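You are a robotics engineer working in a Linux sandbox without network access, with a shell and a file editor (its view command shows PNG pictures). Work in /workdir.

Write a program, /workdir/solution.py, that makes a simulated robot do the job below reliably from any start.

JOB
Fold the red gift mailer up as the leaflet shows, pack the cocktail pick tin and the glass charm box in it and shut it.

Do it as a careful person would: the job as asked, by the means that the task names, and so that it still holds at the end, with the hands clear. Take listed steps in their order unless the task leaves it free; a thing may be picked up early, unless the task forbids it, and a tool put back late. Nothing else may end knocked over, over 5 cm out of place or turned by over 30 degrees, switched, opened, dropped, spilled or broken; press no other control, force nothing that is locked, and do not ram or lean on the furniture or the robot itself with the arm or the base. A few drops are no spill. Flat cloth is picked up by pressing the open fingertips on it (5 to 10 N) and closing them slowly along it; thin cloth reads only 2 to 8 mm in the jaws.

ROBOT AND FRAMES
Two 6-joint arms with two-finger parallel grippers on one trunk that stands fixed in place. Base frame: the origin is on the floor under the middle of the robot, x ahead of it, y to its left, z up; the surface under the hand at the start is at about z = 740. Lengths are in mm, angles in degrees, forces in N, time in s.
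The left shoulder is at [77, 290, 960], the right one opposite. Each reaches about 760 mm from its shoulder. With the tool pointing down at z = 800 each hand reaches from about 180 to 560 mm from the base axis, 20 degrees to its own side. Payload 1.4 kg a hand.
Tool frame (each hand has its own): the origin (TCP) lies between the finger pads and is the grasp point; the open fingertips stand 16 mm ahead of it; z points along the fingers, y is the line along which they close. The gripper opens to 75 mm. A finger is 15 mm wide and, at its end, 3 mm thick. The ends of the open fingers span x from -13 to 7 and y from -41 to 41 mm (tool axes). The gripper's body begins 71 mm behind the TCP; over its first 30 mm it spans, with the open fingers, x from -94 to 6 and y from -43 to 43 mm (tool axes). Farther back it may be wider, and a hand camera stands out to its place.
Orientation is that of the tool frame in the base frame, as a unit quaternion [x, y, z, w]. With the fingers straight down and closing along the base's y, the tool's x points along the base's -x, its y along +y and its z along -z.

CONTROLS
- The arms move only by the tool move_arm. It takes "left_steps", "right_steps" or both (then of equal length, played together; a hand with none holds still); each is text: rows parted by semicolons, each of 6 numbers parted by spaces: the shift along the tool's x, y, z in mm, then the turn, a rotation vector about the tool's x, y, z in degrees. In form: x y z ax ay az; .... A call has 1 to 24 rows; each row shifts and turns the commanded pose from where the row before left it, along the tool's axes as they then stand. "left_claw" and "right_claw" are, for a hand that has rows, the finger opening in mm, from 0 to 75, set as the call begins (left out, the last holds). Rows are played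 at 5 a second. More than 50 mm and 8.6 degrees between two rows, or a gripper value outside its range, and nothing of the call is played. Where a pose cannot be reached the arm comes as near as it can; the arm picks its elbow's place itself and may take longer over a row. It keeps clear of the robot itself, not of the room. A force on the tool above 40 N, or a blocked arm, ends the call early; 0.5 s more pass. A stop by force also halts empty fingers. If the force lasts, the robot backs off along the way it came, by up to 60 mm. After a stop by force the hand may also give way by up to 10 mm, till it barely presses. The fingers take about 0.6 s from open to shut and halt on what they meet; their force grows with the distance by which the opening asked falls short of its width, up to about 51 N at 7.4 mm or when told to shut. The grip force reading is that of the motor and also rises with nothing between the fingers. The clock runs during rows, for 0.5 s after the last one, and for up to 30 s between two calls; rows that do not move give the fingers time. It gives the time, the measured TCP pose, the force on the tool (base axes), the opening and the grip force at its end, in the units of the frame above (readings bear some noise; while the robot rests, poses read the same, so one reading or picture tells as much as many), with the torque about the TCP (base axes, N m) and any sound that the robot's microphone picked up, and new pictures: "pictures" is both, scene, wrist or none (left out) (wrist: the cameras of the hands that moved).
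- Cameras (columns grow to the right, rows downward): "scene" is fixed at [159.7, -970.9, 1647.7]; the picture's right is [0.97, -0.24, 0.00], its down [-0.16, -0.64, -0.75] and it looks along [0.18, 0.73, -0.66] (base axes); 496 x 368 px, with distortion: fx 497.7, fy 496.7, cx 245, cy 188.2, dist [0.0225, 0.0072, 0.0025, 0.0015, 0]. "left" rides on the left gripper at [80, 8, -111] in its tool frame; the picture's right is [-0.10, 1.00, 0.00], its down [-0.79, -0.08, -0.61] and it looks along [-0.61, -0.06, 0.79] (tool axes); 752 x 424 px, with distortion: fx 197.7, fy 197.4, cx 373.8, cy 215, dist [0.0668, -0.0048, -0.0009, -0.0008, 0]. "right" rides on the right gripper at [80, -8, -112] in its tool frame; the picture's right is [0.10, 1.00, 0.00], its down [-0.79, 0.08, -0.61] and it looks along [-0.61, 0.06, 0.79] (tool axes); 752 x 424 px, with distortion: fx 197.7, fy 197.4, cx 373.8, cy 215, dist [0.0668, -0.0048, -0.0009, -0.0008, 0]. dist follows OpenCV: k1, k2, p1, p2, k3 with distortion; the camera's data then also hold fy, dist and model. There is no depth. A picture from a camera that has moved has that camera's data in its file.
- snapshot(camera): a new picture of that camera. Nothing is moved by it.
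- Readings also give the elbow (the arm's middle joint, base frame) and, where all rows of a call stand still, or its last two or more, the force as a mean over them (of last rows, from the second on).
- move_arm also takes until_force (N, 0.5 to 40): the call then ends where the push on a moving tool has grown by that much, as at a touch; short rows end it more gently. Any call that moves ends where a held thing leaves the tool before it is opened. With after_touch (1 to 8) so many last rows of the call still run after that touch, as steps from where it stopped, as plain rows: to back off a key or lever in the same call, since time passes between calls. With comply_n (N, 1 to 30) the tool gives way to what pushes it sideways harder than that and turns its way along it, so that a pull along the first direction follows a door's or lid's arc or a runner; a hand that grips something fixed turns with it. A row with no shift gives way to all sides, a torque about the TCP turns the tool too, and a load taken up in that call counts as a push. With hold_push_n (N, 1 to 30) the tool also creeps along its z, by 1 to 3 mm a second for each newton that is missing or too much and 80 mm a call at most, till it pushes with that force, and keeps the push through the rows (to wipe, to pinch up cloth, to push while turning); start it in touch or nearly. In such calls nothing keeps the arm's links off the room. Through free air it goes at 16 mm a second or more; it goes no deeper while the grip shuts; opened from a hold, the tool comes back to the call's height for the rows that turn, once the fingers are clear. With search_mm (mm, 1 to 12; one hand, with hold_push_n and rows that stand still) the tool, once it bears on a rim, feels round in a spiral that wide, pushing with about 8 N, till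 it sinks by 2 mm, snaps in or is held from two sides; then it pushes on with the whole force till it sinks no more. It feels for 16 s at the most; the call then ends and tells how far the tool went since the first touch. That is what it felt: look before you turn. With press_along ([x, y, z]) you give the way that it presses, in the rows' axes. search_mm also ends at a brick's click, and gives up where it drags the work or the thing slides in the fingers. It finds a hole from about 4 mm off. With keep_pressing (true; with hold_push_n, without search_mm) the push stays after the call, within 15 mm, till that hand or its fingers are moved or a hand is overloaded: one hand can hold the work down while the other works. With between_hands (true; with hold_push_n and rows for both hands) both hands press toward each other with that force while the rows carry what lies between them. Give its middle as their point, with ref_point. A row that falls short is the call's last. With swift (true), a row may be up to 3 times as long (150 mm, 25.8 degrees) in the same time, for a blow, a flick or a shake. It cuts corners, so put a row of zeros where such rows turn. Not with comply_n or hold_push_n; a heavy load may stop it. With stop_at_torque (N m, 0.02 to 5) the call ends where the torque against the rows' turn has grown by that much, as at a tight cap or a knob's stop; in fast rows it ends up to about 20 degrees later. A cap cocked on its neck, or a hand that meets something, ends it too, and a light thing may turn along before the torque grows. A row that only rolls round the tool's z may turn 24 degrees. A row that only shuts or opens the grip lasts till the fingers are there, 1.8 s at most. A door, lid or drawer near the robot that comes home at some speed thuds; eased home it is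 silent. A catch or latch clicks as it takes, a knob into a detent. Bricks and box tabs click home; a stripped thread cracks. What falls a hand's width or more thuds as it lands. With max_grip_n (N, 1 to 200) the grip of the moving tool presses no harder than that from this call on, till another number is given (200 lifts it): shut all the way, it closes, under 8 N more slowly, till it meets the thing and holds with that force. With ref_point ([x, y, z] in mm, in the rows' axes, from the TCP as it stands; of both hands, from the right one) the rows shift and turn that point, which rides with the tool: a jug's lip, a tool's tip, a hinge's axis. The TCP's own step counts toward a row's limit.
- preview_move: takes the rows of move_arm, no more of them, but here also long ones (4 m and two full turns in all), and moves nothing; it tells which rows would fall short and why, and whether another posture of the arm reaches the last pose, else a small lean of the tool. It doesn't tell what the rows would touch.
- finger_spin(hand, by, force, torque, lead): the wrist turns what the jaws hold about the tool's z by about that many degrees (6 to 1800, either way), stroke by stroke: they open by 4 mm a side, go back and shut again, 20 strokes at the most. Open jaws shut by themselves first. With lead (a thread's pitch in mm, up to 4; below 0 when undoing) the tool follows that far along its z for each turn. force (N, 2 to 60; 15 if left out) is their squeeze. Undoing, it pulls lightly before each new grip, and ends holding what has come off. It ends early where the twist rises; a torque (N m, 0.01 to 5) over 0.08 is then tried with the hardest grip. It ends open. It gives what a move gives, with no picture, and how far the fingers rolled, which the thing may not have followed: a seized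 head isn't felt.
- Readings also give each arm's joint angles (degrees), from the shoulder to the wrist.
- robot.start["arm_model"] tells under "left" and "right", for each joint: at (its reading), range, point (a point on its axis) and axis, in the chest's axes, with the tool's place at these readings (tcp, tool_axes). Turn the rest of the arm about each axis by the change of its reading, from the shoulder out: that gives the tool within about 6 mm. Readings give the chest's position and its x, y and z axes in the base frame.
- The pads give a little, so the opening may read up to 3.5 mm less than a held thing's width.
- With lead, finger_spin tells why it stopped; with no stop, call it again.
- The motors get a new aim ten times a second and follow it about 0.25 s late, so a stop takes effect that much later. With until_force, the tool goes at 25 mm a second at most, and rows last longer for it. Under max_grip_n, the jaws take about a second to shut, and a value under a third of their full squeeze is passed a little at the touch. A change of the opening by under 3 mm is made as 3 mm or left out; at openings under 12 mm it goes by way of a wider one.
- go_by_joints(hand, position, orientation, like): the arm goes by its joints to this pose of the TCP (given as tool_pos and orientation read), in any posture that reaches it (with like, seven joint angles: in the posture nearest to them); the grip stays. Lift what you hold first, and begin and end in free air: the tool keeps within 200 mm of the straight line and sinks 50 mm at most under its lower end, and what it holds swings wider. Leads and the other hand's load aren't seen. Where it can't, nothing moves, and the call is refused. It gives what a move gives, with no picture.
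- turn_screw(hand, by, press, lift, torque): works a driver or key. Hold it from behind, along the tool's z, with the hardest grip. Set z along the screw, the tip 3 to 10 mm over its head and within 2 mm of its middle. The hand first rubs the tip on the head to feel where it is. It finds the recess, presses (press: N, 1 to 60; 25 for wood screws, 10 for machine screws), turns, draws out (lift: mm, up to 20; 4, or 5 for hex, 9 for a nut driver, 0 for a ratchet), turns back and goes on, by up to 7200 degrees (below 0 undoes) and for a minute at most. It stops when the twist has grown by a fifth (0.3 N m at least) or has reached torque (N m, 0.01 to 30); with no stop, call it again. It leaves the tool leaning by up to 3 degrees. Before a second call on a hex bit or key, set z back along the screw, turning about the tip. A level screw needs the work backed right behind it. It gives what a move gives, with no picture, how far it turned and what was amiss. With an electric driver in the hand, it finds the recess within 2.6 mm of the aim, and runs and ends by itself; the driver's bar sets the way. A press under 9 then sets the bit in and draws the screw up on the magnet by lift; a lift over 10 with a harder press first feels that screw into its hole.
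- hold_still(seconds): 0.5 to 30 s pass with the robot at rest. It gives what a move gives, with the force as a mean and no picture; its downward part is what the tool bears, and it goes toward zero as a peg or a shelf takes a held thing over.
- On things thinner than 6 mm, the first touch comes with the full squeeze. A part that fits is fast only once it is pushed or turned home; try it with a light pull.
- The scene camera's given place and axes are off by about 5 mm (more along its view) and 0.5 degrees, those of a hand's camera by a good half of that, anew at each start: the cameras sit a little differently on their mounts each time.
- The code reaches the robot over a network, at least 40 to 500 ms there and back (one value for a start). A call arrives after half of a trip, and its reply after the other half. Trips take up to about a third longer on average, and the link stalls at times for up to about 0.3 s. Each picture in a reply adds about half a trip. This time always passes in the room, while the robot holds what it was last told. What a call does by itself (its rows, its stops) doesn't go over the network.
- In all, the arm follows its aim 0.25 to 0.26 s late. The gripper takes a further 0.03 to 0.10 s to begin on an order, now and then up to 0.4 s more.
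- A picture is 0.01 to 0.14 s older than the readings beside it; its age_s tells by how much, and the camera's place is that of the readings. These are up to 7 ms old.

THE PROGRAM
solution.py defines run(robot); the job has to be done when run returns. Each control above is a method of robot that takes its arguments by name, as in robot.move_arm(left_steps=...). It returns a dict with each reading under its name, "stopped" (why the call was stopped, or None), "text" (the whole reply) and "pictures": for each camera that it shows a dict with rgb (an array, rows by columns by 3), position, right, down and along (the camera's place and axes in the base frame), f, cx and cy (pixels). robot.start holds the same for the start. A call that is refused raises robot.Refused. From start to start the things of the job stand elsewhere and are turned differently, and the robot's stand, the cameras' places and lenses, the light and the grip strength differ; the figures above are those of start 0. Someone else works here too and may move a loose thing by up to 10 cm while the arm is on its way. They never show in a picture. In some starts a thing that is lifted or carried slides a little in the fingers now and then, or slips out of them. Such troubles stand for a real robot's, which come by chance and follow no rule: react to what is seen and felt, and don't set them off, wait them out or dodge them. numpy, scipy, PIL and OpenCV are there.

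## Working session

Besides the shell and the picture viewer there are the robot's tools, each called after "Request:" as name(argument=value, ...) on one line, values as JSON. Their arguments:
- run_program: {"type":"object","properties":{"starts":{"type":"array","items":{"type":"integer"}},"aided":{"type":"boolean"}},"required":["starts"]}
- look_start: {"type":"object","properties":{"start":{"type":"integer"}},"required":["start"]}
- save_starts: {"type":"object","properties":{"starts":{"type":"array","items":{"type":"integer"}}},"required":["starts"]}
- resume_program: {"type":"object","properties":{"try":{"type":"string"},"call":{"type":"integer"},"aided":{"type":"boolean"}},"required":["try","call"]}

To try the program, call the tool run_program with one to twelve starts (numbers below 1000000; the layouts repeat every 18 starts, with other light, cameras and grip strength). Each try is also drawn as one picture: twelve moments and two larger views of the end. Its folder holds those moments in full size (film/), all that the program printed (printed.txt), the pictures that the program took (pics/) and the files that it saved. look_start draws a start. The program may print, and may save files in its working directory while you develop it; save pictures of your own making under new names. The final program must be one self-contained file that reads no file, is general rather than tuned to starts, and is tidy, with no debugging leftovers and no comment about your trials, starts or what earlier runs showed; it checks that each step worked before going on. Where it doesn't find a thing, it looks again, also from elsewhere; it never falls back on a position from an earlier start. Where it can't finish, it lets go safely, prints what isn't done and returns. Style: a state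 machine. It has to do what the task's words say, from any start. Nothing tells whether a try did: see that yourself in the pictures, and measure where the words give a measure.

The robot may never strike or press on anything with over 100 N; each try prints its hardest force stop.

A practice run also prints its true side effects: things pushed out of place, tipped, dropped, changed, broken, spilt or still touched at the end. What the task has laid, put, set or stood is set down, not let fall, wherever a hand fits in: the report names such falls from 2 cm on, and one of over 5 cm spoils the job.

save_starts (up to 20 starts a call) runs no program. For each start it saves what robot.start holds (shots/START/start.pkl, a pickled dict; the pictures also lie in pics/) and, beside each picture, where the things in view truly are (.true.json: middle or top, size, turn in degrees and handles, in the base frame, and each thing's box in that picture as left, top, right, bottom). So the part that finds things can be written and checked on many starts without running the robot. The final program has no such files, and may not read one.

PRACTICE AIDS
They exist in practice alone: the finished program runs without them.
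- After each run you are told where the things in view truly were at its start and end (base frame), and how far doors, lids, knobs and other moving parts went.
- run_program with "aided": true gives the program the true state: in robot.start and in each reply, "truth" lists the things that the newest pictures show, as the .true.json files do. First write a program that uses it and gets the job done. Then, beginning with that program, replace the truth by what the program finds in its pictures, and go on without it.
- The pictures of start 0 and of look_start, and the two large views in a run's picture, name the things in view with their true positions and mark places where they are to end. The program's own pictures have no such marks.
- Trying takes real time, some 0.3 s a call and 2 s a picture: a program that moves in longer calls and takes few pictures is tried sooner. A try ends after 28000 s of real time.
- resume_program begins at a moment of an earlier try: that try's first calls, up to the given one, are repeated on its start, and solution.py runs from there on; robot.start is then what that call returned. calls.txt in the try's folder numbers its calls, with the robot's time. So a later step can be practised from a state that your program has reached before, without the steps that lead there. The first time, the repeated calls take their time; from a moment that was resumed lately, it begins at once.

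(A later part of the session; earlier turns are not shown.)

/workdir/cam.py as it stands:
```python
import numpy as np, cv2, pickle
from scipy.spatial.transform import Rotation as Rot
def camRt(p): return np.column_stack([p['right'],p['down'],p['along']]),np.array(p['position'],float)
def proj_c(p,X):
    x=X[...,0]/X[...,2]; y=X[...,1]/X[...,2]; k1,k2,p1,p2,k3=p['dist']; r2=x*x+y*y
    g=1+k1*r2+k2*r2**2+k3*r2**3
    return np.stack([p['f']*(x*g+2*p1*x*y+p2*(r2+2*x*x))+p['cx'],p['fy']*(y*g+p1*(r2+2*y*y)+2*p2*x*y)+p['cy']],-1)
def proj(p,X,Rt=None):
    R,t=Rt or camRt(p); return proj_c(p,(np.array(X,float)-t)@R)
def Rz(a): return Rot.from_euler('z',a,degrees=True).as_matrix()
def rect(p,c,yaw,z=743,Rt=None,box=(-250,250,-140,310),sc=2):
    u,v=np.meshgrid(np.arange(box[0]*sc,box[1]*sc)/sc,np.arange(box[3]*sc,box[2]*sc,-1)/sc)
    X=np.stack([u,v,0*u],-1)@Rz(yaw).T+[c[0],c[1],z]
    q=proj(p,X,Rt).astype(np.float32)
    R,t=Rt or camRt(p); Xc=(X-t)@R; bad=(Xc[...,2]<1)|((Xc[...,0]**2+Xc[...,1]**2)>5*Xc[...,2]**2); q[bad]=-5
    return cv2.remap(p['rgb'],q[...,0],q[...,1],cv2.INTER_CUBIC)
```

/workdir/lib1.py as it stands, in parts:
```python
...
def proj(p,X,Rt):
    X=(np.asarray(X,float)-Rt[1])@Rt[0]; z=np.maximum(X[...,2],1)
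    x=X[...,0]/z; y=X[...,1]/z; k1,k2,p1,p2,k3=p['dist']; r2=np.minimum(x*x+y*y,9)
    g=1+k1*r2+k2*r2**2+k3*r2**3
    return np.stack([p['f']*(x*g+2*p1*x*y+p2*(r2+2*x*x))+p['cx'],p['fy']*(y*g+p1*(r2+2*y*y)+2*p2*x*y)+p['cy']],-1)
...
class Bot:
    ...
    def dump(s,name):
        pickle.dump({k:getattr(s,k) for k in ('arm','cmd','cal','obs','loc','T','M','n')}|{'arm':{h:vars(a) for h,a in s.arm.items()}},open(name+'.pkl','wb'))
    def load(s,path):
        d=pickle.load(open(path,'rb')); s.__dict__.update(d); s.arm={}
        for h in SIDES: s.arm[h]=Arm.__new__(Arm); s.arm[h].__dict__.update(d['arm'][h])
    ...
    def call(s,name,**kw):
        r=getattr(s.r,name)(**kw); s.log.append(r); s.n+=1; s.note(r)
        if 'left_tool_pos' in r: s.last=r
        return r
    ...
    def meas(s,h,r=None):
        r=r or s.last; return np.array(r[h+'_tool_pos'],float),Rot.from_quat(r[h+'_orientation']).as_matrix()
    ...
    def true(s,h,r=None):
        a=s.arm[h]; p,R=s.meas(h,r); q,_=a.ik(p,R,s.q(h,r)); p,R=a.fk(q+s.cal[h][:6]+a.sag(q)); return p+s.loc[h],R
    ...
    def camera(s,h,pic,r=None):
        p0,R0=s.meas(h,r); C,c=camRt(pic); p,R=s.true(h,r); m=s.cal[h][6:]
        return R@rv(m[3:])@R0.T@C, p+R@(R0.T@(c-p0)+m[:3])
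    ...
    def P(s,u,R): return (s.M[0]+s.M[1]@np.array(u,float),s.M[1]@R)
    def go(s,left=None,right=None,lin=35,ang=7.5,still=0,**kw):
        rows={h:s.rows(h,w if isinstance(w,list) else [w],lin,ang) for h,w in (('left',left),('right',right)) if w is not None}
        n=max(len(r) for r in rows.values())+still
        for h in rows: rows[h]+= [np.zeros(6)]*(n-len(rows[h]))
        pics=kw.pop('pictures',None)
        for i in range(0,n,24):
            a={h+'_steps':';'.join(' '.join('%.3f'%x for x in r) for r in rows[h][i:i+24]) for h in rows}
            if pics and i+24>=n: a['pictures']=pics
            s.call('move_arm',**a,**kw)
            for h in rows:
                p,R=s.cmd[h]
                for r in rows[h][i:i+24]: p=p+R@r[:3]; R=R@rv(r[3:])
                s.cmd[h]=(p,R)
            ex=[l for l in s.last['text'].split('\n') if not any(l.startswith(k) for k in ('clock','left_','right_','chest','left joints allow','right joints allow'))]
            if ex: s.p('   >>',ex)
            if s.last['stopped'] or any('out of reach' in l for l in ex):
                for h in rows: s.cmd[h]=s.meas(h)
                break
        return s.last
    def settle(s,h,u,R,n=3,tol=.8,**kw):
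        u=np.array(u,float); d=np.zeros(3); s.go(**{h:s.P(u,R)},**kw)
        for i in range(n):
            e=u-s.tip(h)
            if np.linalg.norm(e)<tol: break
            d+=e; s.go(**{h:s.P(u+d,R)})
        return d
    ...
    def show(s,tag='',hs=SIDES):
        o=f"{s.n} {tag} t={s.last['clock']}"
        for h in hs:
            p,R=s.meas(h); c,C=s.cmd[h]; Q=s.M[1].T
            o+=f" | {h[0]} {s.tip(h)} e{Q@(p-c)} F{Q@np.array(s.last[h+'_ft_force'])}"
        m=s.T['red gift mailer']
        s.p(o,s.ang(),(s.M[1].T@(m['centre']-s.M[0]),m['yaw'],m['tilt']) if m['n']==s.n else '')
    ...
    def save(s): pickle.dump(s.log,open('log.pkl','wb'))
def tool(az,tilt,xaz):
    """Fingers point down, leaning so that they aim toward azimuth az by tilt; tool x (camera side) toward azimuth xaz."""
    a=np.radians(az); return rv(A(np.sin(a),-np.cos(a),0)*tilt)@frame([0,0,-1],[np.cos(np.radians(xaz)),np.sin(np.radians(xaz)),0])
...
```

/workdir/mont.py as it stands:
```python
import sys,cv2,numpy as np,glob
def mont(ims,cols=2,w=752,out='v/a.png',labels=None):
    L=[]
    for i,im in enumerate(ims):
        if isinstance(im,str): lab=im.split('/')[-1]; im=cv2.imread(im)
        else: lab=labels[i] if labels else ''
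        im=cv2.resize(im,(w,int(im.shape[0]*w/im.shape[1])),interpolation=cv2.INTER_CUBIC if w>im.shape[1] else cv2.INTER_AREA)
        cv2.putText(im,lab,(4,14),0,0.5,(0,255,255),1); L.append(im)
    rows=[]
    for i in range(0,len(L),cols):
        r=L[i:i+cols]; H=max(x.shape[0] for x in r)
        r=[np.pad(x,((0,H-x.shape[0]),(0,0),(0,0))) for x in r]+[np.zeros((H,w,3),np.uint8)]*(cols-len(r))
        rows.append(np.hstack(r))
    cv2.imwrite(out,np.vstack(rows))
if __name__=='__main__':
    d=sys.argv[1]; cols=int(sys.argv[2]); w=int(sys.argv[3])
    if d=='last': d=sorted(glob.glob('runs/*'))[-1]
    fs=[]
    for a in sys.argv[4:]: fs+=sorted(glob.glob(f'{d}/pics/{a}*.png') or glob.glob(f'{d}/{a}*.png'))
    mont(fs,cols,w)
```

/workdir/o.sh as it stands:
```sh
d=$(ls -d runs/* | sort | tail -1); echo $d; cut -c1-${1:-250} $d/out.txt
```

View /workdir/v/a.png

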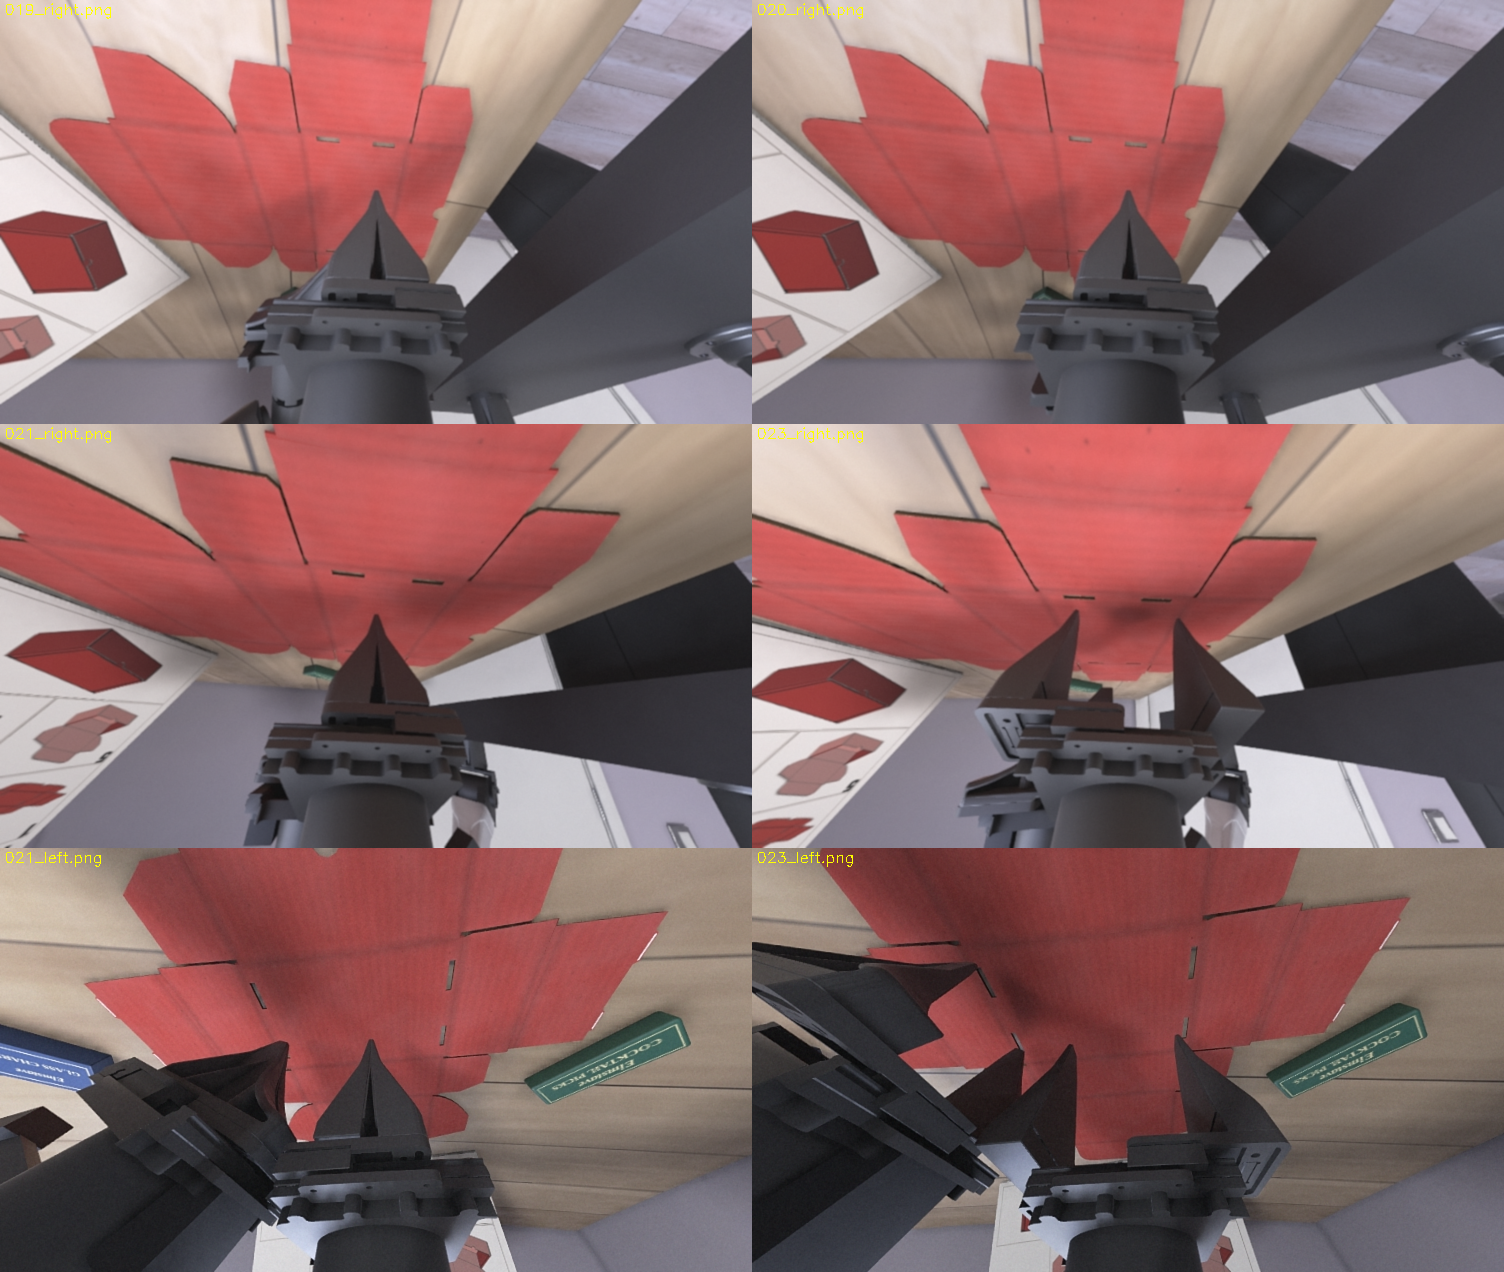

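```bash
cd /workdir; cat > e4.py <<'E'
def run(robot):
    b=Bot(robot); b.load('/workdir/runs/004_start10/s0.pkl')
    b.go(left=b.P([-30,0,90],tool(0,0,-90)),right=b.P([100,10,20],tool(0,0,-90)),pictures='wrist',still=1); b.show()
    RL=tool(0,25,-120)
    b.go(left=b.P([-60,20,20],RL),right=b.P([120,-100,60],tool(90,25,0)))
    b.go(left=b.P([-60,20,-8],RL),lin=10,still=1); b.show('hold')
    R=tool(90,25,0)
    d=b.settle('right',[50,-130,8],R); b.show('above')
    b.go(right=b.P(A(50,-130,-3)+d,R),lin=5,pictures='both'); b.show('down')
    b.go(right=b.P(A(50,-112,-2)+d,R),lin=5,pictures='both'); b.show('push')
    for a in (5,10,20,30,45,60,75,90,105,120):
        t=np.radians(a); r=55 if a<25 else 50
        b.go(right=b.P(A(50,-56.5-r*np.cos(t)-3*np.sin(t),r*np.sin(t)-2),R),lin=5,**({'pictures':'both'} if a in (10,30,90,120) else {})); b.show('a%d'%a)
    b.go(right=b.P(A(50,-130,50),R),lin=15,pictures='both'); b.show('rel')
    b.call('hold_still',seconds=5); b.show('wait')
    b.call('hold_still',seconds=20); b.show('wait')
    b.dump('s1');b.save()
E
cat lib1.py e4.py > solution.py; cat runs/004_start10/calls.txt | tr '\n' ';'
```

```text
1 1.8 s move_arm;2 4.3 s move_arm;3 6.9 s move_arm;4 10.8 s move_arm;5 12.8 s move_arm;6 15.3 s move_arm;7 17.9 s move_arm;8 20.6 s move_arm;9 24.6 s move_arm;10 26.5 s move_arm;11 29.1 s move_arm;12 29.2 s preview_move;13 32.4 s move_arm;14 33.6 s move_arm;15 36.8 s move_arm;16 40.3 s move_arm;17 41.7 s move_arm;18 42.9 s move_arm;
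```

Request:
resume_program(try="runs/004_start10", call=11, aided=true)

```text
start 10: the program ran to its end; ended at 83 s after 22 calls; force stops 0; side effects: gift box is still touched; picture: runs/005_start10/film.png
truly, at the start (base frame, mm): red gift mailer middle [364.0, 6.0, 741.0], turned -83.0 degrees; cocktail pick tin middle [413.0, 258.0, 749.0], turned -40.0 degrees; red gift mailer inside top [368.0, 6.0, 743.0], turned -83.0 degrees; glass charm box middle [423.0, -311.0, 750.0], turned -116.0 degrees; red gift mailer left wall top middle [344.0, 165.0, 741.0], turned to 0.0 degrees (shut 90.0, open 0.0); red gift mailer left inner wall middle [340.0, 199.0, 741.0], turned to 0.0 degrees (shut 90.0, open 0.0); red gift mailer right front ear middle [293.0, -119.0, 741.0], turned to -0.0 degrees (shut 90.0, open 0.0); red gift mailer left outer wall middle [349.0, 130.0, 741.0], turned to -0.0 degrees (shut 90.0, open 0.0); red gift mailer right outer wall middle [380.0, -118.0, 741.0], turned to -0.0 degrees (shut 90.0, open 0.0); red gift mailer right wall top middle [384.0, -153.0, 741.0], turned to 0.0 degrees (shut 90.0, open 0.0); red gift mailer right inner wall middle [389.0, -187.0, 741.0], turned to 0.0 degrees (shut 90.0, open 0.0); red gift mailer left back ear middle [436.0, 131.0, 741.0], turned to 0.0 degrees (shut 90.0, open 0.0); red gift mailer left front ear middle [264.0, 109.0, 741.0], turned to -0.0 degrees (shut 90.0, open 0.0); red gift mailer front wall middle [277.0, -5.0, 741.0], turned to 0.0 degrees (shut 90.0, open 0.0); red gift mailer right back ear middle [465.0, -97.0, 741.0], turned to 0.0 degrees (shut 90.0, open 0.0); red gift mailer left lid wing middle [525.0, 132.0, 741.0], turned to 0.0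 degrees (shut 90.0, open 0.0)
truly, at the end (base frame, mm): red gift mailer middle [362.0, 6.0, 741.0], turned -84.0 degrees; cocktail pick tin middle [413.0, 258.0, 749.0], turned -40.0 degrees; red gift mailer inside top [366.0, 6.0, 743.0], turned -84.0 degrees; glass charm box middle [423.0, -311.0, 750.0], turned -116.0 degrees; red gift mailer left outer wall middle [347.0, 130.0, 741.0], turned to -0.0 degrees (shut 90.0, open 0.0); red gift mailer front wall middle [274.0, -4.0, 741.0], turned to -0.0 degrees (shut 90.0, open 0.0); red gift mailer left back ear middle [435.0, 130.0, 742.0], turned to 0.0 degrees (shut 90.0, open 0.0); red gift mailer right front ear middle [288.0, -118.0, 742.0], turned to 0.0 degrees (shut 90.0, open 0.0); red gift mailer back wall middle [449.0, 16.0, 741.0], turned to -0.0 degrees (shut 90.0, open 0.0); red gift mailer left wall top middle [344.0, 165.0, 741.0], turned to 0.0 degrees (shut 90.0, open 0.0); red gift mailer left front ear middle [263.0, 110.0, 742.0], turned to 0.0 degrees (shut 90.0, open 0.0); red gift mailer left inner wall middle [340.0, 199.0, 741.0], turned to 0.0 degrees (shut 90.0, open 0.0); red gift mailer right outer wall middle [376.0, -119.0, 741.0], turned to -0.0 degrees (shut 90.0, open 0.0); red gift mailer left lid wing middle [523.0, 130.0, 742.0], turned to 0.0 degrees (shut 90.0, open 0.0); red gift mailer lid middle [535.0, 25.0, 741.0], turned to 0.0 degrees (shut 90.0, open 0.0); red gift mailer right wall top middle [380.0, -153.0, 741.0], turned to 0.0 degrees (shut 90.0, open 0.0)
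truly, parts that move: red gift mailer left wall top turns from 90 (shut) to 0 (open) degrees: 0 at the start, 0 to 0 on the way, 0 at the end; red gift mailer left inner wall turns from 90 (shut) to 0 (open) degrees: 0 at the start, 0 to 0 on the way, 0 at the end; red gift mailer right front ear turns from 90 (shut) to 0 (open) degrees: -0 at the start, -0 to -0 on the way, 0 at the end; red gift mailer left outer wall turns from 90 (shut) to 0 (open) degrees: -0 at the start, -0 to -0 on the way, -0 at the end; red gift mailer right outer wall turns from 90 (shut) to 0 (open) degrees: -0 at the start, -0 to -0 on the way, -0 at the end; red gift mailer right wall top turns from 90 (shut) to 0 (open) degrees: 0 at the start, 0 to 0 on the way, 0 at the end; red gift mailer right inner wall turns from 90 (shut) to 0 (open) degrees: 0 at the start, 0 to 0 on the way, 0 at the end; red gift mailer left back ear turns from 90 (shut) to 0 (open) degrees: 0 at the start, 0 to 0 on the way, 0 at the end
```

```bash
cd /workdir; sh o.sh; ls $(ls -d runs/* | tail -1)/pics | grep png | tr '\n' ' '
```

```text
runs/005_start10
12  t=31.7 | l [-31.9  -0.1  91.3] e[-2.1 -0.2  1.3] F[-4.  -4.1 -1.2] | r [104.    7.8  24.8] e[ 4.  -2.   4.8] F[ 1.5 -4.3  0.5]  (array([0., 0., 1.]), -83.0, 0)
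   >> ['right hand out of reach, approached as far as the arm can: row 1 (row 1: the arm would meet the other arm; short by 5.0 mm and 4.0 degrees)']
14 hold t=35.5 | l [-53.5  23.3   4.8] e[ 6.3  3.2 12.8] F[ 0.5 -0.5  1.8] | r [102.5   5.1  21.8] e[ 0.  -0.5 -0.4] F[-0.1  0.7 -0.4]  (array([0., 0., 1.]), -83.0, 0)
   >> ["right hand out of reach, approached as far as the arm can: row 12 (row 12: the arm would meet the robot's body; short by 11.0 mm and 7.0 degrees)"]
   >> ["right hand out of reach, approached as far as the arm can: row 1 (row 1: the arm would meet the robot's body; short by 26.0 mm and 6.0 degrees)"]
   >> ["right hand out of reach, approached as far as the arm can: row 1 (row 1: the arm would meet the robot's body; short by 18.0 mm and 3.0 degrees)"]
   >> ["right hand out of reach, approached as far as the arm can: row 1 (row 1: the arm would meet the robot's body; short by 26.0 mm and 3.0 degrees)"]
18 above t=40.9 | l [-53.5  23.1   4.7] e[ 6.3  3.  12.7] F[ 0.1 -0.7  1.9] | r [  54.6 -118.5    8.2] e[0. 0. 0.] F[-1.7  2.2  0.8]  (array([-0.2, -2. ,  2. ]), -84.0, 0)
   >> ["right hand out of reach, approached as far as the arm can: row 1 (row 1: the arm would meet the robot's body; short by 5.0 mm and 1.0 degrees)"]
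19 down t=41.7 | l [-53.5  23.1   4.7] e[ 6.3  3.  12.7] F[ 0.1 -0.3  1.9] | r [  54.6 -118.6    8.2] e[0. 0. 0.] F[-2.7  1.9  0.2]  (array([-0.2, -2. ,  2. ]), -84.0, 0)
   >> ["right hand out of reach, approached as far as the arm can: row 1 (row 1: the arm would meet the robot's body; short by 4.0 mm and 1.0 degrees)"]
20 push t=42.6 | l [-53.5  23.1   4.6] e[ 6.3  3.  12.6] F[-0.1 -0.5  1.9] | r [  54.6 -118.6    8.2] e[0. 0. 0.] F[-2.   2.3  0.5]  (array([-0.2, -2. ,  2. ]), -84.0, 0)
   >> ["right hand out of reach, approached as far as the arm can: row 1 (row 1: the arm would meet the robot's body; short by 4.0 mm and 3.0 degrees)"]
21 a5 t=43.6 | l [-53.5  23.1   4.6] e[ 6.3  3.  12.6] F[ 0.6 -0.1  2. ] | r [  54.6 -118.6    8.2] e[0. 0. 0.] F[-2.4  1.7 -0.9]  (array([-0.2, -2. ,  2. ]), -84.0, 0)
   >> ["right hand out of reach, approached as far as the arm can: row 1 (row 1: the arm would meet the robot's body; short by 4.0 mm and 3.0 degrees)"]
22 a10 t=44.4 | l [-53.5  23.1   4.6] e[ 6.3  3.  12.6] F[-0.2 -0.2  2.6] | r [  54.6 -118.7    8.2] e[0. 0. 0.] F[-2.4  1.9 -1.1]  (array([-0.2, -2. ,  2. ]), -84.0, 0)
   >> ["right hand out of reach, approached as far as the arm can: row 1 (row 1: the arm would meet the robot's body; short by 4.0 mm and 2.0 degrees)"]
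23 a20 t=45.3 | l [-53.5  23.1   4.6] e[ 6.3  3.  12.6] F[ 0.9 -1.   3. ] | r [  54.6 -118.7    8.2] e[0. 0. 0.] F[-1.5  0.7  0.4]  (array([-0.2, -2. ,  2. ]), -84.0, 0)
24 a30 t=46.9 | l [-53.5  23.1   4.6] e[ 6.3  3.  12.6] F[ 0.9 -0.7  3.1] | r [  52.6 -107.4   18.6] e[ 2.5 -5.9 -4.4] F[-3. -0. -2.]  (array([-0.2, -2. ,  1. ]), -84.0, 0)
25 a45 t=48.2 | l [-53.5  23.1   4.6] e[ 6.3  3.  12.6] F[ 0.  -0.7  1.6] | r [ 53.3 -98.7  29.3] e[ 3.3 -4.6 -4.1] F[-0.7 -1.1 -2.2]  (array([-0.2, -2. ,  1. ]), -84.0, 0)
26 a60 t=49.4 | l [-53.5  23.1   4.6] e[ 6.3  3.  12.6] F[ 0.3 -0.7  2.1] | r [ 53.7 -88.7  36.3] e[ 3.6 -4.5 -5.1] F[ 0.9  0.4 -1.5]  (array([-0.2, -2. ,  1. ]), -84.0, 0)
27 a75 t=50.6 | l [-53.5  23.1   4.6] e[ 6.3  3.  12.6] F[-0.  -1.   1.7] | r [ 51.5 -76.9  42.6] e[ 1.5 -4.5 -3.8] F[ 1.1 -1.3 -1.7]  (array([-0.2, -2. ,  1. ]), -84.0, 0)
28 a90 t=51.8 | l [-53.5  23.1   4.6] e[ 6.3  3.  12.6] F[-0.1  0.4  2.2] | r [ 49.  -63.7  48.2] e[-0.9 -4.3  0.2] F[ 1.7 -2.8  0.1]  (array([-0.2, -2. ,  1. ]), -84.0, 0)
29 a105 t=53.1 | l [-53.5  23.1   4.6] e[ 6.3  3.  12.6] F[ 0.3 -0.5  2.1] | r [ 49.1 -48.7  48.8] e[-0.8 -2.2  2.6] F[ 2.9 -3.3  1.1]  (array([-0.2, -2. ,  1. ]), -84.0, 0)
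30 a120 t=54.4 | l [-53.4  23.1   4.5] e[ 6.4  3.  12.5] F[ 0.4 -0.5  2.7] | r [ 49.4 -38.8  44.9] e[-0.6 -4.7  3.7] F[ 2.5 -2.4 -0.6]  (array([-0.2, -2. ,  1. ]), -84.0, 0)
   >> ["right hand out of reach, approached as far as the arm can: row 6 (row 6: the arm would meet the robot's body; short by 4.0 mm and 0.0 degrees)"]
31 rel t=56.3 | l [-53.4  23.1   4.5] e[ 6.4  3.  12.5] F[-0.2 -0.9  2.6] | r [  46.2 -112.6   46.7] e[0. 0. 0.] F[-2.7  0.6 -1.5]  (array([-0.2, -2. ,  1. ]), -84.0, 0)
32 wait t=62.0 | l [-53.4  23.1   4.5] e[ 6.4  3.  12.5] F[ 0.3 -0.4  2.6] | r [  46.5 -112.9   46.6] e[ 0.3 -0.3 -0.1] F[-1.7  2.  -1.1]  (array([-0.2, -2. ,  1. ]), -84.0, 0)
33 wait t=82.6 | l [-53.3  22.9   4.5] e[ 6.5  2.9 12.5] F[-0.8 -0.1  2.6] | r [  46.8 -113.6   46.7] e[ 0.6 -1.1  0. ] F[-2.   1.1 -0.6]  (array([-0.2, -2. ,  1. ]), -84.0, 0)
017_left.png 017_right.png 026_right.png 026_scene.png 027_right.png 027_scene.png 029_right.png 029_scene.png 031_right.png 031_scene.png 035_right.png 035_scene.png 037_right.png 037_scene.png 038_right.png 038_scene.png 
```

```bash
cd /workdir; cat > t1.py <<'E'
from lib1 import *
from mont import mont
L=pickle.load(open('runs/005_start10/log.pkl','rb'))
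class Rb: start=L[0]
b=Bot(Rb); b.load('runs/004_start10/s0.pkl'); r=L[1]; b.last=r
pic=r['pictures']['left']; Rt=b.camera('left',pic); p,R=b.true('right')
sc=4; ims=[]
x,z=np.meshgrid(np.arange(-130*sc,110*sc)/sc,np.arange(-150*sc,30*sc)/sc)
q=proj(pic,np.stack([x,0*x,z],-1)@R.T+p,Rt).astype(np.float32)
im=cv2.remap((255*(pic['rgb']/255.)**.6).astype(np.uint8),q[...,0],q[...,1],cv2.INTER_CUBIC)[:,:,::-1].copy()
for u in range(-120,110,20): cv2.line(im,((u+130)*sc,0),((u+130)*sc,999),(0,255,0) if u else (0,255,255),1)
for u in range(-140,30,20): cv2.line(im,(0,(u+150)*sc),(999,(u+150)*sc),(0,255,0) if u else (0,255,255),1)
mont([im,L[8]['pictures']['scene']['rgb'][:,:,::-1].copy()],2,750)
E
python3 t1.py
```

```text
(no output)
```

View /workdir/v/a.png

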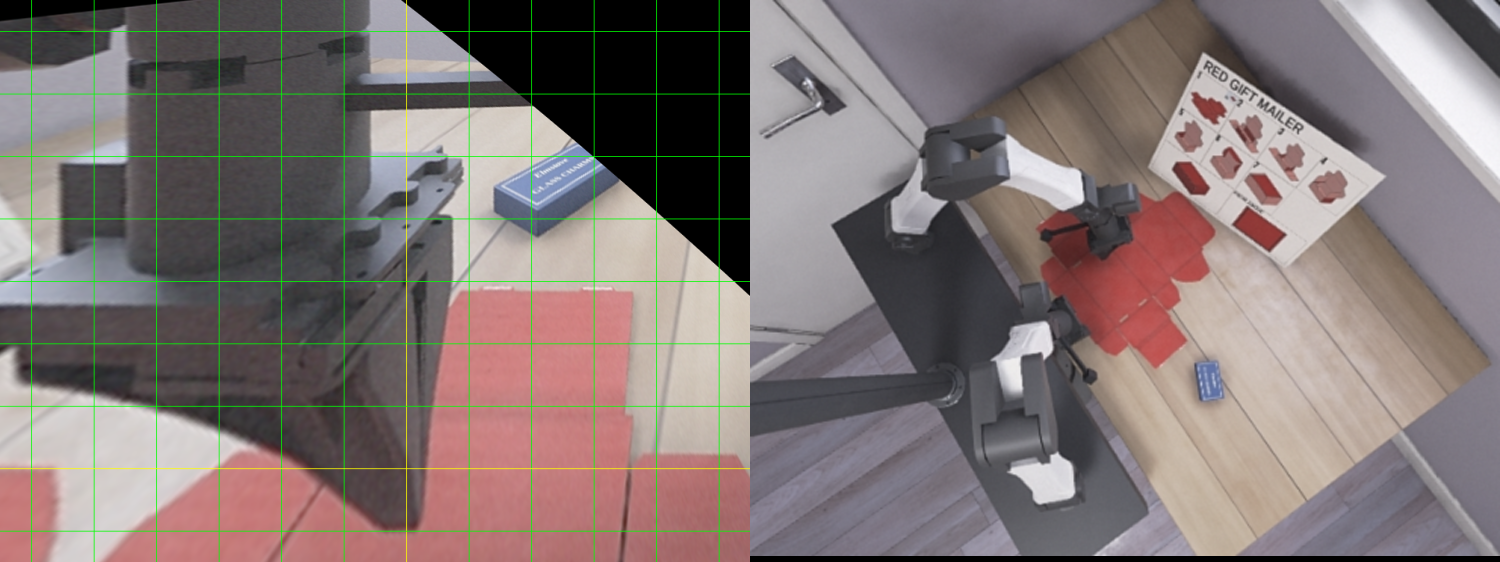

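```bash
cd /workdir; cat > t2.py <<'E'
from cam import *
from mont import mont
def ray(p,u):
    d=p['along']+p['right']*(u[0]-p['cx'])/p['f']+p['down']*(u[1]-p['cy'])/p['fy']; return d/np.linalg.norm(d)
def tri(obs):
    Aa=0;bb=0
    for p,u in obs:
        d=ray(p,u); Q=np.eye(3)-np.outer(d,d); Aa=Aa+Q; bb=bb+Q@p['position']
    return np.linalg.solve(Aa,bb).round()
S=[pickle.load(open(f'shots/{s}/start.pkl','rb'))['pictures']['scene'] for s in range(18)]
print(tri([(S[0],(55,97.7)),(S[10],(55,149)),(S[7],(58,149)),(S[9],(20,196))]))
print(tri([(S[0],(175,323)),(S[10],(263,338)),(S[12],(162,318))]))
print(tri([(S[0],(35,353)),(S[12],(3,337))]))
print(tri([(S[0],(175,341)),(S[12],(162,330))]))
ims=[]
for s in range(18):
    im=rect(S[s],[0,0],-90,740,box=(-600,600,100,900),sc=0.5)[:,:,::-1].copy()
    for u in range(-500,600,100): cv2.line(im,((u+600)//2,0),((u+600)//2,900),(255,0,0) if u else (0,255,255),1)
    for v in range(200,900,100): cv2.line(im,(0,(900-v)//2),(1000,(900-v)//2),(255,0,0) if v!=500 else (0,255,255),1)
    ims.append(im)
mont(ims,4,390,labels=[str(i) for i in range(18)])
E
python3 t2.py
```

```text
[-81. 428. 879.]
[ 162. -435.  860.]
[ -72. -449.  880.]
[ 160. -447.  827.]
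```

View /workdir/v/a.png

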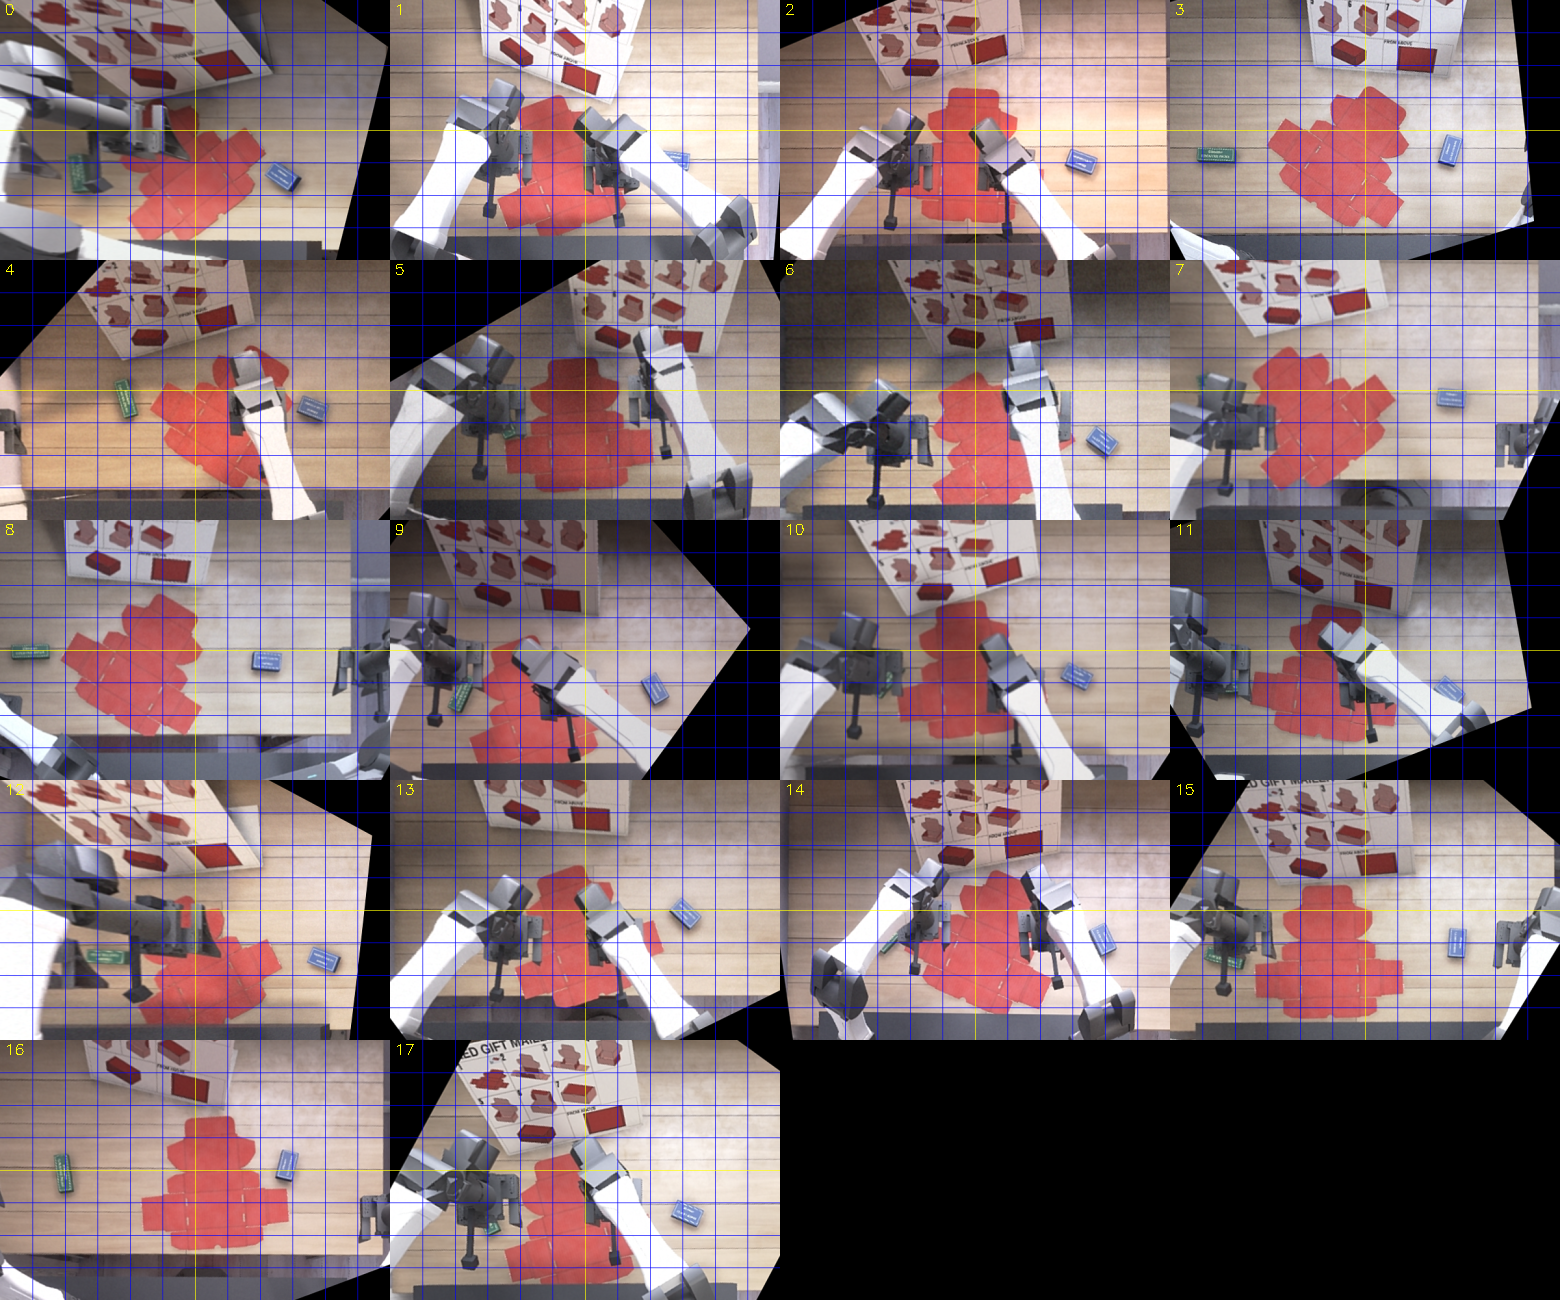

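```bash
cd /workdir; python3 - <<'E'
s=open('lib1.py').read()
s=s.replace("""                for h in rows: s.cmd[h]=s.meas(h)
                break
""","""                for h in rows: s.cmd[h]=s.meas(h)
                s.last['bad']=True
                break
            s.last['cmd']=dict(s.cmd)
""")
open('lib1.py','w').write(s)
E
cat > e4.py <<'E'
def run(robot):
    b=Bot(robot); b.load('/workdir/runs/004_start10/s0.pkl')
    b.go(left=b.P([-60,40,10],tool(0,0,-90)),right=b.P([130,10,70],tool(0,0,-90)),right_claw=75,pictures='wrist',still=1); b.show()
    b.go(right=b.P([130,-40,60],tool(0,0,-30)),right_claw=0)
    RL=tool(0,15,-120)
    b.go(left=b.P([-60,20,20],RL),right=b.P([120,-100,60],tool(90,0,0)))
    b.go(left=b.P([-60,20,-15],RL),lin=10,still=1); b.show('hold')
    R=tool(90,3,0)
    d=b.settle('right',[50,-130,8],R); b.show('above',['right'])
    b.go(right=b.P(A(50,-130,-3)+d,R),lin=5,pictures='both'); b.show('down',['right'])
    for v in (-115,-105,-95):
        b.go(right=b.P(A(50,v,-2)+d,R),lin=5); b.show('push',['right'])
    for a in (5,10,20,30,45,60,75,90,105,120):
        t=np.radians(a); r=40 if a<25 else 50
        b.go(right=b.P(A(50,-56.5-r*np.cos(t)-3*np.sin(t),min(50,63*np.sin(t)-2)),R),lin=5,**({'pictures':'both'} if a in (10,30,90,120) else {})); b.show('a%d'%a,['right'])
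    b.go(right=b.P(A(50,-130,50),R),lin=15,pictures='both'); b.show('rel')
    b.call('hold_still',seconds=5); b.show('wait')
    b.dump('s1');b.save()
E
cat lib1.py e4.py > solution.py
```

```text
(no output)
```

Request:
resume_program(try="runs/004_start10", call=11, aided=true)

```text
start 10: the program ran to its end; ended at 65 s after 24 calls; force stops 0; side effects: gift box is still touched; picture: runs/006_start10/film.png
truly, at the start (base frame, mm): red gift mailer middle [364.0, 6.0, 741.0], turned -83.0 degrees; cocktail pick tin middle [413.0, 258.0, 749.0], turned -40.0 degrees; red gift mailer inside top [368.0, 6.0, 743.0], turned -83.0 degrees; glass charm box middle [423.0, -311.0, 750.0], turned -116.0 degrees; red gift mailer left wall top middle [344.0, 165.0, 741.0], turned to 0.0 degrees (shut 90.0, open 0.0); red gift mailer left inner wall middle [340.0, 199.0, 741.0], turned to 0.0 degrees (shut 90.0, open 0.0); red gift mailer right front ear middle [293.0, -119.0, 741.0], turned to -0.0 degrees (shut 90.0, open 0.0); red gift mailer left outer wall middle [349.0, 130.0, 741.0], turned to -0.0 degrees (shut 90.0, open 0.0); red gift mailer right outer wall middle [380.0, -118.0, 741.0], turned to -0.0 degrees (shut 90.0, open 0.0); red gift mailer right wall top middle [384.0, -153.0, 741.0], turned to 0.0 degrees (shut 90.0, open 0.0); red gift mailer right inner wall middle [389.0, -187.0, 741.0], turned to 0.0 degrees (shut 90.0, open 0.0); red gift mailer left back ear middle [436.0, 131.0, 741.0], turned to 0.0 degrees (shut 90.0, open 0.0); red gift mailer left front ear middle [264.0, 109.0, 741.0], turned to -0.0 degrees (shut 90.0, open 0.0); red gift mailer front wall middle [277.0, -5.0, 741.0], turned to 0.0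 degrees (shut 90.0, open 0.0); red gift mailer right back ear middle [465.0, -97.0, 741.0], turned to 0.0 degrees (shut 90.0, open 0.0); red gift mailer left lid wing middle [525.0, 132.0, 741.0], turned to 0.0 degrees (shut 90.0, open 0.0)
truly, at the end (base frame, mm): red gift mailer middle [368.0, 5.0, 741.0], turned -81.0 degrees; cocktail pick tin middle [413.0, 258.0, 749.0], turned -40.0 degrees; red gift mailer inside top [372.0, 5.0, 743.0], turned -81.0 degrees; glass charm box middle [423.0, -311.0, 750.0], turned -116.0 degrees; red gift mailer left outer wall middle [348.0, 128.0, 742.0], turned to 0.0 degrees (shut 90.0, open 0.0); red gift mailer left back ear middle [436.0, 132.0, 742.0], turned to 0.0 degrees (shut 90.0, open 0.0); red gift mailer back wall middle [455.0, 19.0, 741.0], turned to -0.0 degrees (shut 90.0, open 0.0); red gift mailer front wall middle [282.0, -9.0, 742.0], turned to 1.2 degrees (shut 90.0, open 0.0); red gift mailer right front ear middle [301.0, -123.0, 742.0], turned to 0.0 degrees (shut 90.0, open 0.0); red gift mailer left wall top middle [343.0, 162.0, 742.0], turned to -0.0 degrees (shut 90.0, open 0.0); red gift mailer left front ear middle [264.0, 104.0, 742.0], turned to 0.0 degrees (shut 90.0, open 0.0); red gift mailer left inner wall middle [337.0, 196.0, 742.0], turned to -0.0 degrees (shut 90.0, open 0.0); red gift mailer left lid wing middle [524.0, 136.0, 742.0], turned to 0.0 degrees (shut 90.0, open 0.0); red gift mailer lid middle [540.0, 32.0, 742.0], turned to 0.0 degrees (shut 90.0, open 0.0); red gift mailer right outer wall middle [388.0, -119.0, 741.0], turned to -0.0 degrees (shut 90.0, open 0.0); red gift mailer right wall top middle [394.0, -153.0, 741.0], turned to 0.0 degrees (shut 90.0,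 open 0.0)
truly, parts that move: red gift mailer left wall top turns from 90 (shut) to 0 (open) degrees: 0 at the start, 0 to 0 on the way, -0 at the end; red gift mailer left inner wall turns from 90 (shut) to 0 (open) degrees: 0 at the start, 0 to 0 on the way, -0 at the end; red gift mailer right front ear turns from 90 (shut) to 0 (open) degrees: -0 at the start, -0 to -0 on the way, 0 at the end; red gift mailer left outer wall turns from 90 (shut) to 0 (open) degrees: -0 at the start, -0 to -0 on the way, 0 at the end; red gift mailer right outer wall turns from 90 (shut) to 0 (open) degrees: -0 at the start, -0 to -0 on the way, -0 at the end; red gift mailer right wall top turns from 90 (shut) to 0 (open) degrees: 0 at the start, 0 to 0 on the way, 0 at the end; red gift mailer right inner wall turns from 90 (shut) to 0 (open) degrees: 0 at the start, 0 to 0 on the way, -0 at the end; red gift mailer left back ear turns from 90 (shut) to 0 (open) degrees: 0 at the start, 0 to 0 on the way, 0 at the end
```

```bash
cd /workdir; sh o.sh; ls $(ls -d runs/* | tail -1)/pics | grep png | tr '\n' ' '
```

```text
runs/006_start10
12  t=31.7 | l [-62.8  39.7  12.1] e[-2.9 -0.4  2.1] F[-2.7 -3.3 -0.3] | r [133.6   8.8  73.1] e[ 3.6 -1.   3.1] F[ 0.1 -0.4 -0.5]  (array([0., 0., 1.]), -83.0, 0)
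15 hold t=37.3 | l [-57.3  24.5   3.4] e[ 2.7  4.4 18.5] F[-0.5 -1.6  8.2] | r [ 121.  -101.9   56.4] e[ 1.  -1.6 -3.7] F[-1.2  3.2 -1.5]  (array([0., 0., 1.]), -83.0, 0)
19 above t=40.9 | r [  48.9 -129.8    7.5] e[-0.1 -1.6 -1.2] F[ 1.6 -0.2  0.1]  (array([0., 0., 1.]), -83.0, 0)
20 down t=42.1 | r [  47.6 -128.4    3.4] e[-1.4 -0.2  5.8] F[ 1.2 -1.7  5.3]  (array([0., 0., 1.]), -83.0, 0)
21 push t=43.4 | r [  49.1 -125.7    3.4] e[  0.2 -12.3   4.6] F[ 3.9 -6.6  5.1]  (array([0., 0., 1.]), -83.0, 0)
22 push t=44.4 | r [  49.6 -122.     3. ] e[  0.9 -18.2   4.1] F[ 2.3 -6.8  4.5]  (array([0., 0., 1.]), -83.0, 0)
23 push t=45.4 | r [  50.2 -121.2    2.9] e[  1.6 -26.9   3.8] F[ 1.5 -9.7  7.1]  (array([0., 0., 1.]), -83.0, 0)
24 a5 t=46.4 | r [  49.9 -121.3    3.4] e[  0.3 -23.6  -0.5] F[-1.4 -4.   3.5]  (array([0., 0., 1.]), -83.0, 0)
25 a10 t=47.4 | r [  53.4 -117.6    4.1] e[  3.7 -20.1  -5.3] F[-1.4 -3.1 -0.1]  (array([1.4, 2.9, 1. ]), -81.0, 0)
26 a20 t=48.8 | r [  57.3 -111.1    9.8] e[  7.4 -15.3 -10. ] F[ 0.2 -0.7 -1.5] fw=1 (array([1.5, 3.8, 1. ]), -81.0, 0)
27 a30 t=50.0 | r [  51.1 -105.7   23. ] e[ 1.2 -4.1 -6.6] F[-1.1  0.3 -2.3] fw=1 (array([1.5, 3.8, 1. ]), -81.0, 0)
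28 a45 t=51.3 | r [  50.4 -102.3   33. ] e[ 0.6 -8.  -9.7] F[-0.3 -0.6 -2.2] fw=1 (array([1.5, 3.8, 1. ]), -81.0, 0)
29 a60 t=52.5 | r [ 48.4 -90.3  42.9] e[-1.4 -6.  -7.2] F[ 0.4 -0.5 -1.9] fw=1 (array([1.5, 3.8, 1. ]), -81.0, 0)
30 a75 t=53.7 | r [ 46.9 -76.9  49.8] e[-2.9 -4.4 -0.2] F[ 1.7 -1.8 -0.5] fw=1 (array([1.5, 3.8, 1. ]), -81.0, 0)
31 a90 t=54.9 | r [ 47.2 -62.8  51.5] e[-2.6 -3.2  1.6] F[ 2.2 -3.2  0.4] fw=1 (array([1.5, 3.8, 1. ]), -81.0, 0)
32 a105 t=56.2 | r [ 46.6 -50.   52.3] e[-3.2 -3.5  2.3] F[ 2.2 -2.6  0.9] fw=1 (array([1.5, 3.8, 1. ]), -81.0, 0)
   >> ['right hand out of reach, approached as far as the arm can: row 3 (row 3: the arm would meet the other arm; short by 4.0 mm and 0.0 degrees)']
33 a120 t=57.4 | r [ 46.2 -43.8  51.1] e[0. 0. 0.] F[ 2.2 -2.2  0.3] fw=1 (array([1.5, 3.8, 1. ]), -81.0, 0)
34 rel t=59.5 | l [-55.2  25.5   3.5] e[ 4.5  5.4 18.6] F[-1.4 -0.8  8.7] | r [  56.7 -129.9   47.3] e[ 6.4  0.4 -2.8] F[-4.4  4.2 -1.8] fw=1 (array([1.5, 3.8, 1. ]), -81.0, 0)
35 wait t=65.2 | l [-55.1  25.3   3.5] e[ 4.6  5.3 18.6] F[-1.4 -0.4  8.6] | r [  56.5 -130.2   47.3] e[ 6.2  0.2 -2.8] F[-1.5  1.2 -1.4] fw=1 (array([1.5, 3.8, 1. ]), -81.0, 0)
018_left.png 018_right.png 028_right.png 028_scene.png 033_right.png 033_scene.png 035_right.png 035_scene.png 039_right.png 039_scene.png 041_right.png 041_scene.png 042_right.png 042_scene.png 
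```

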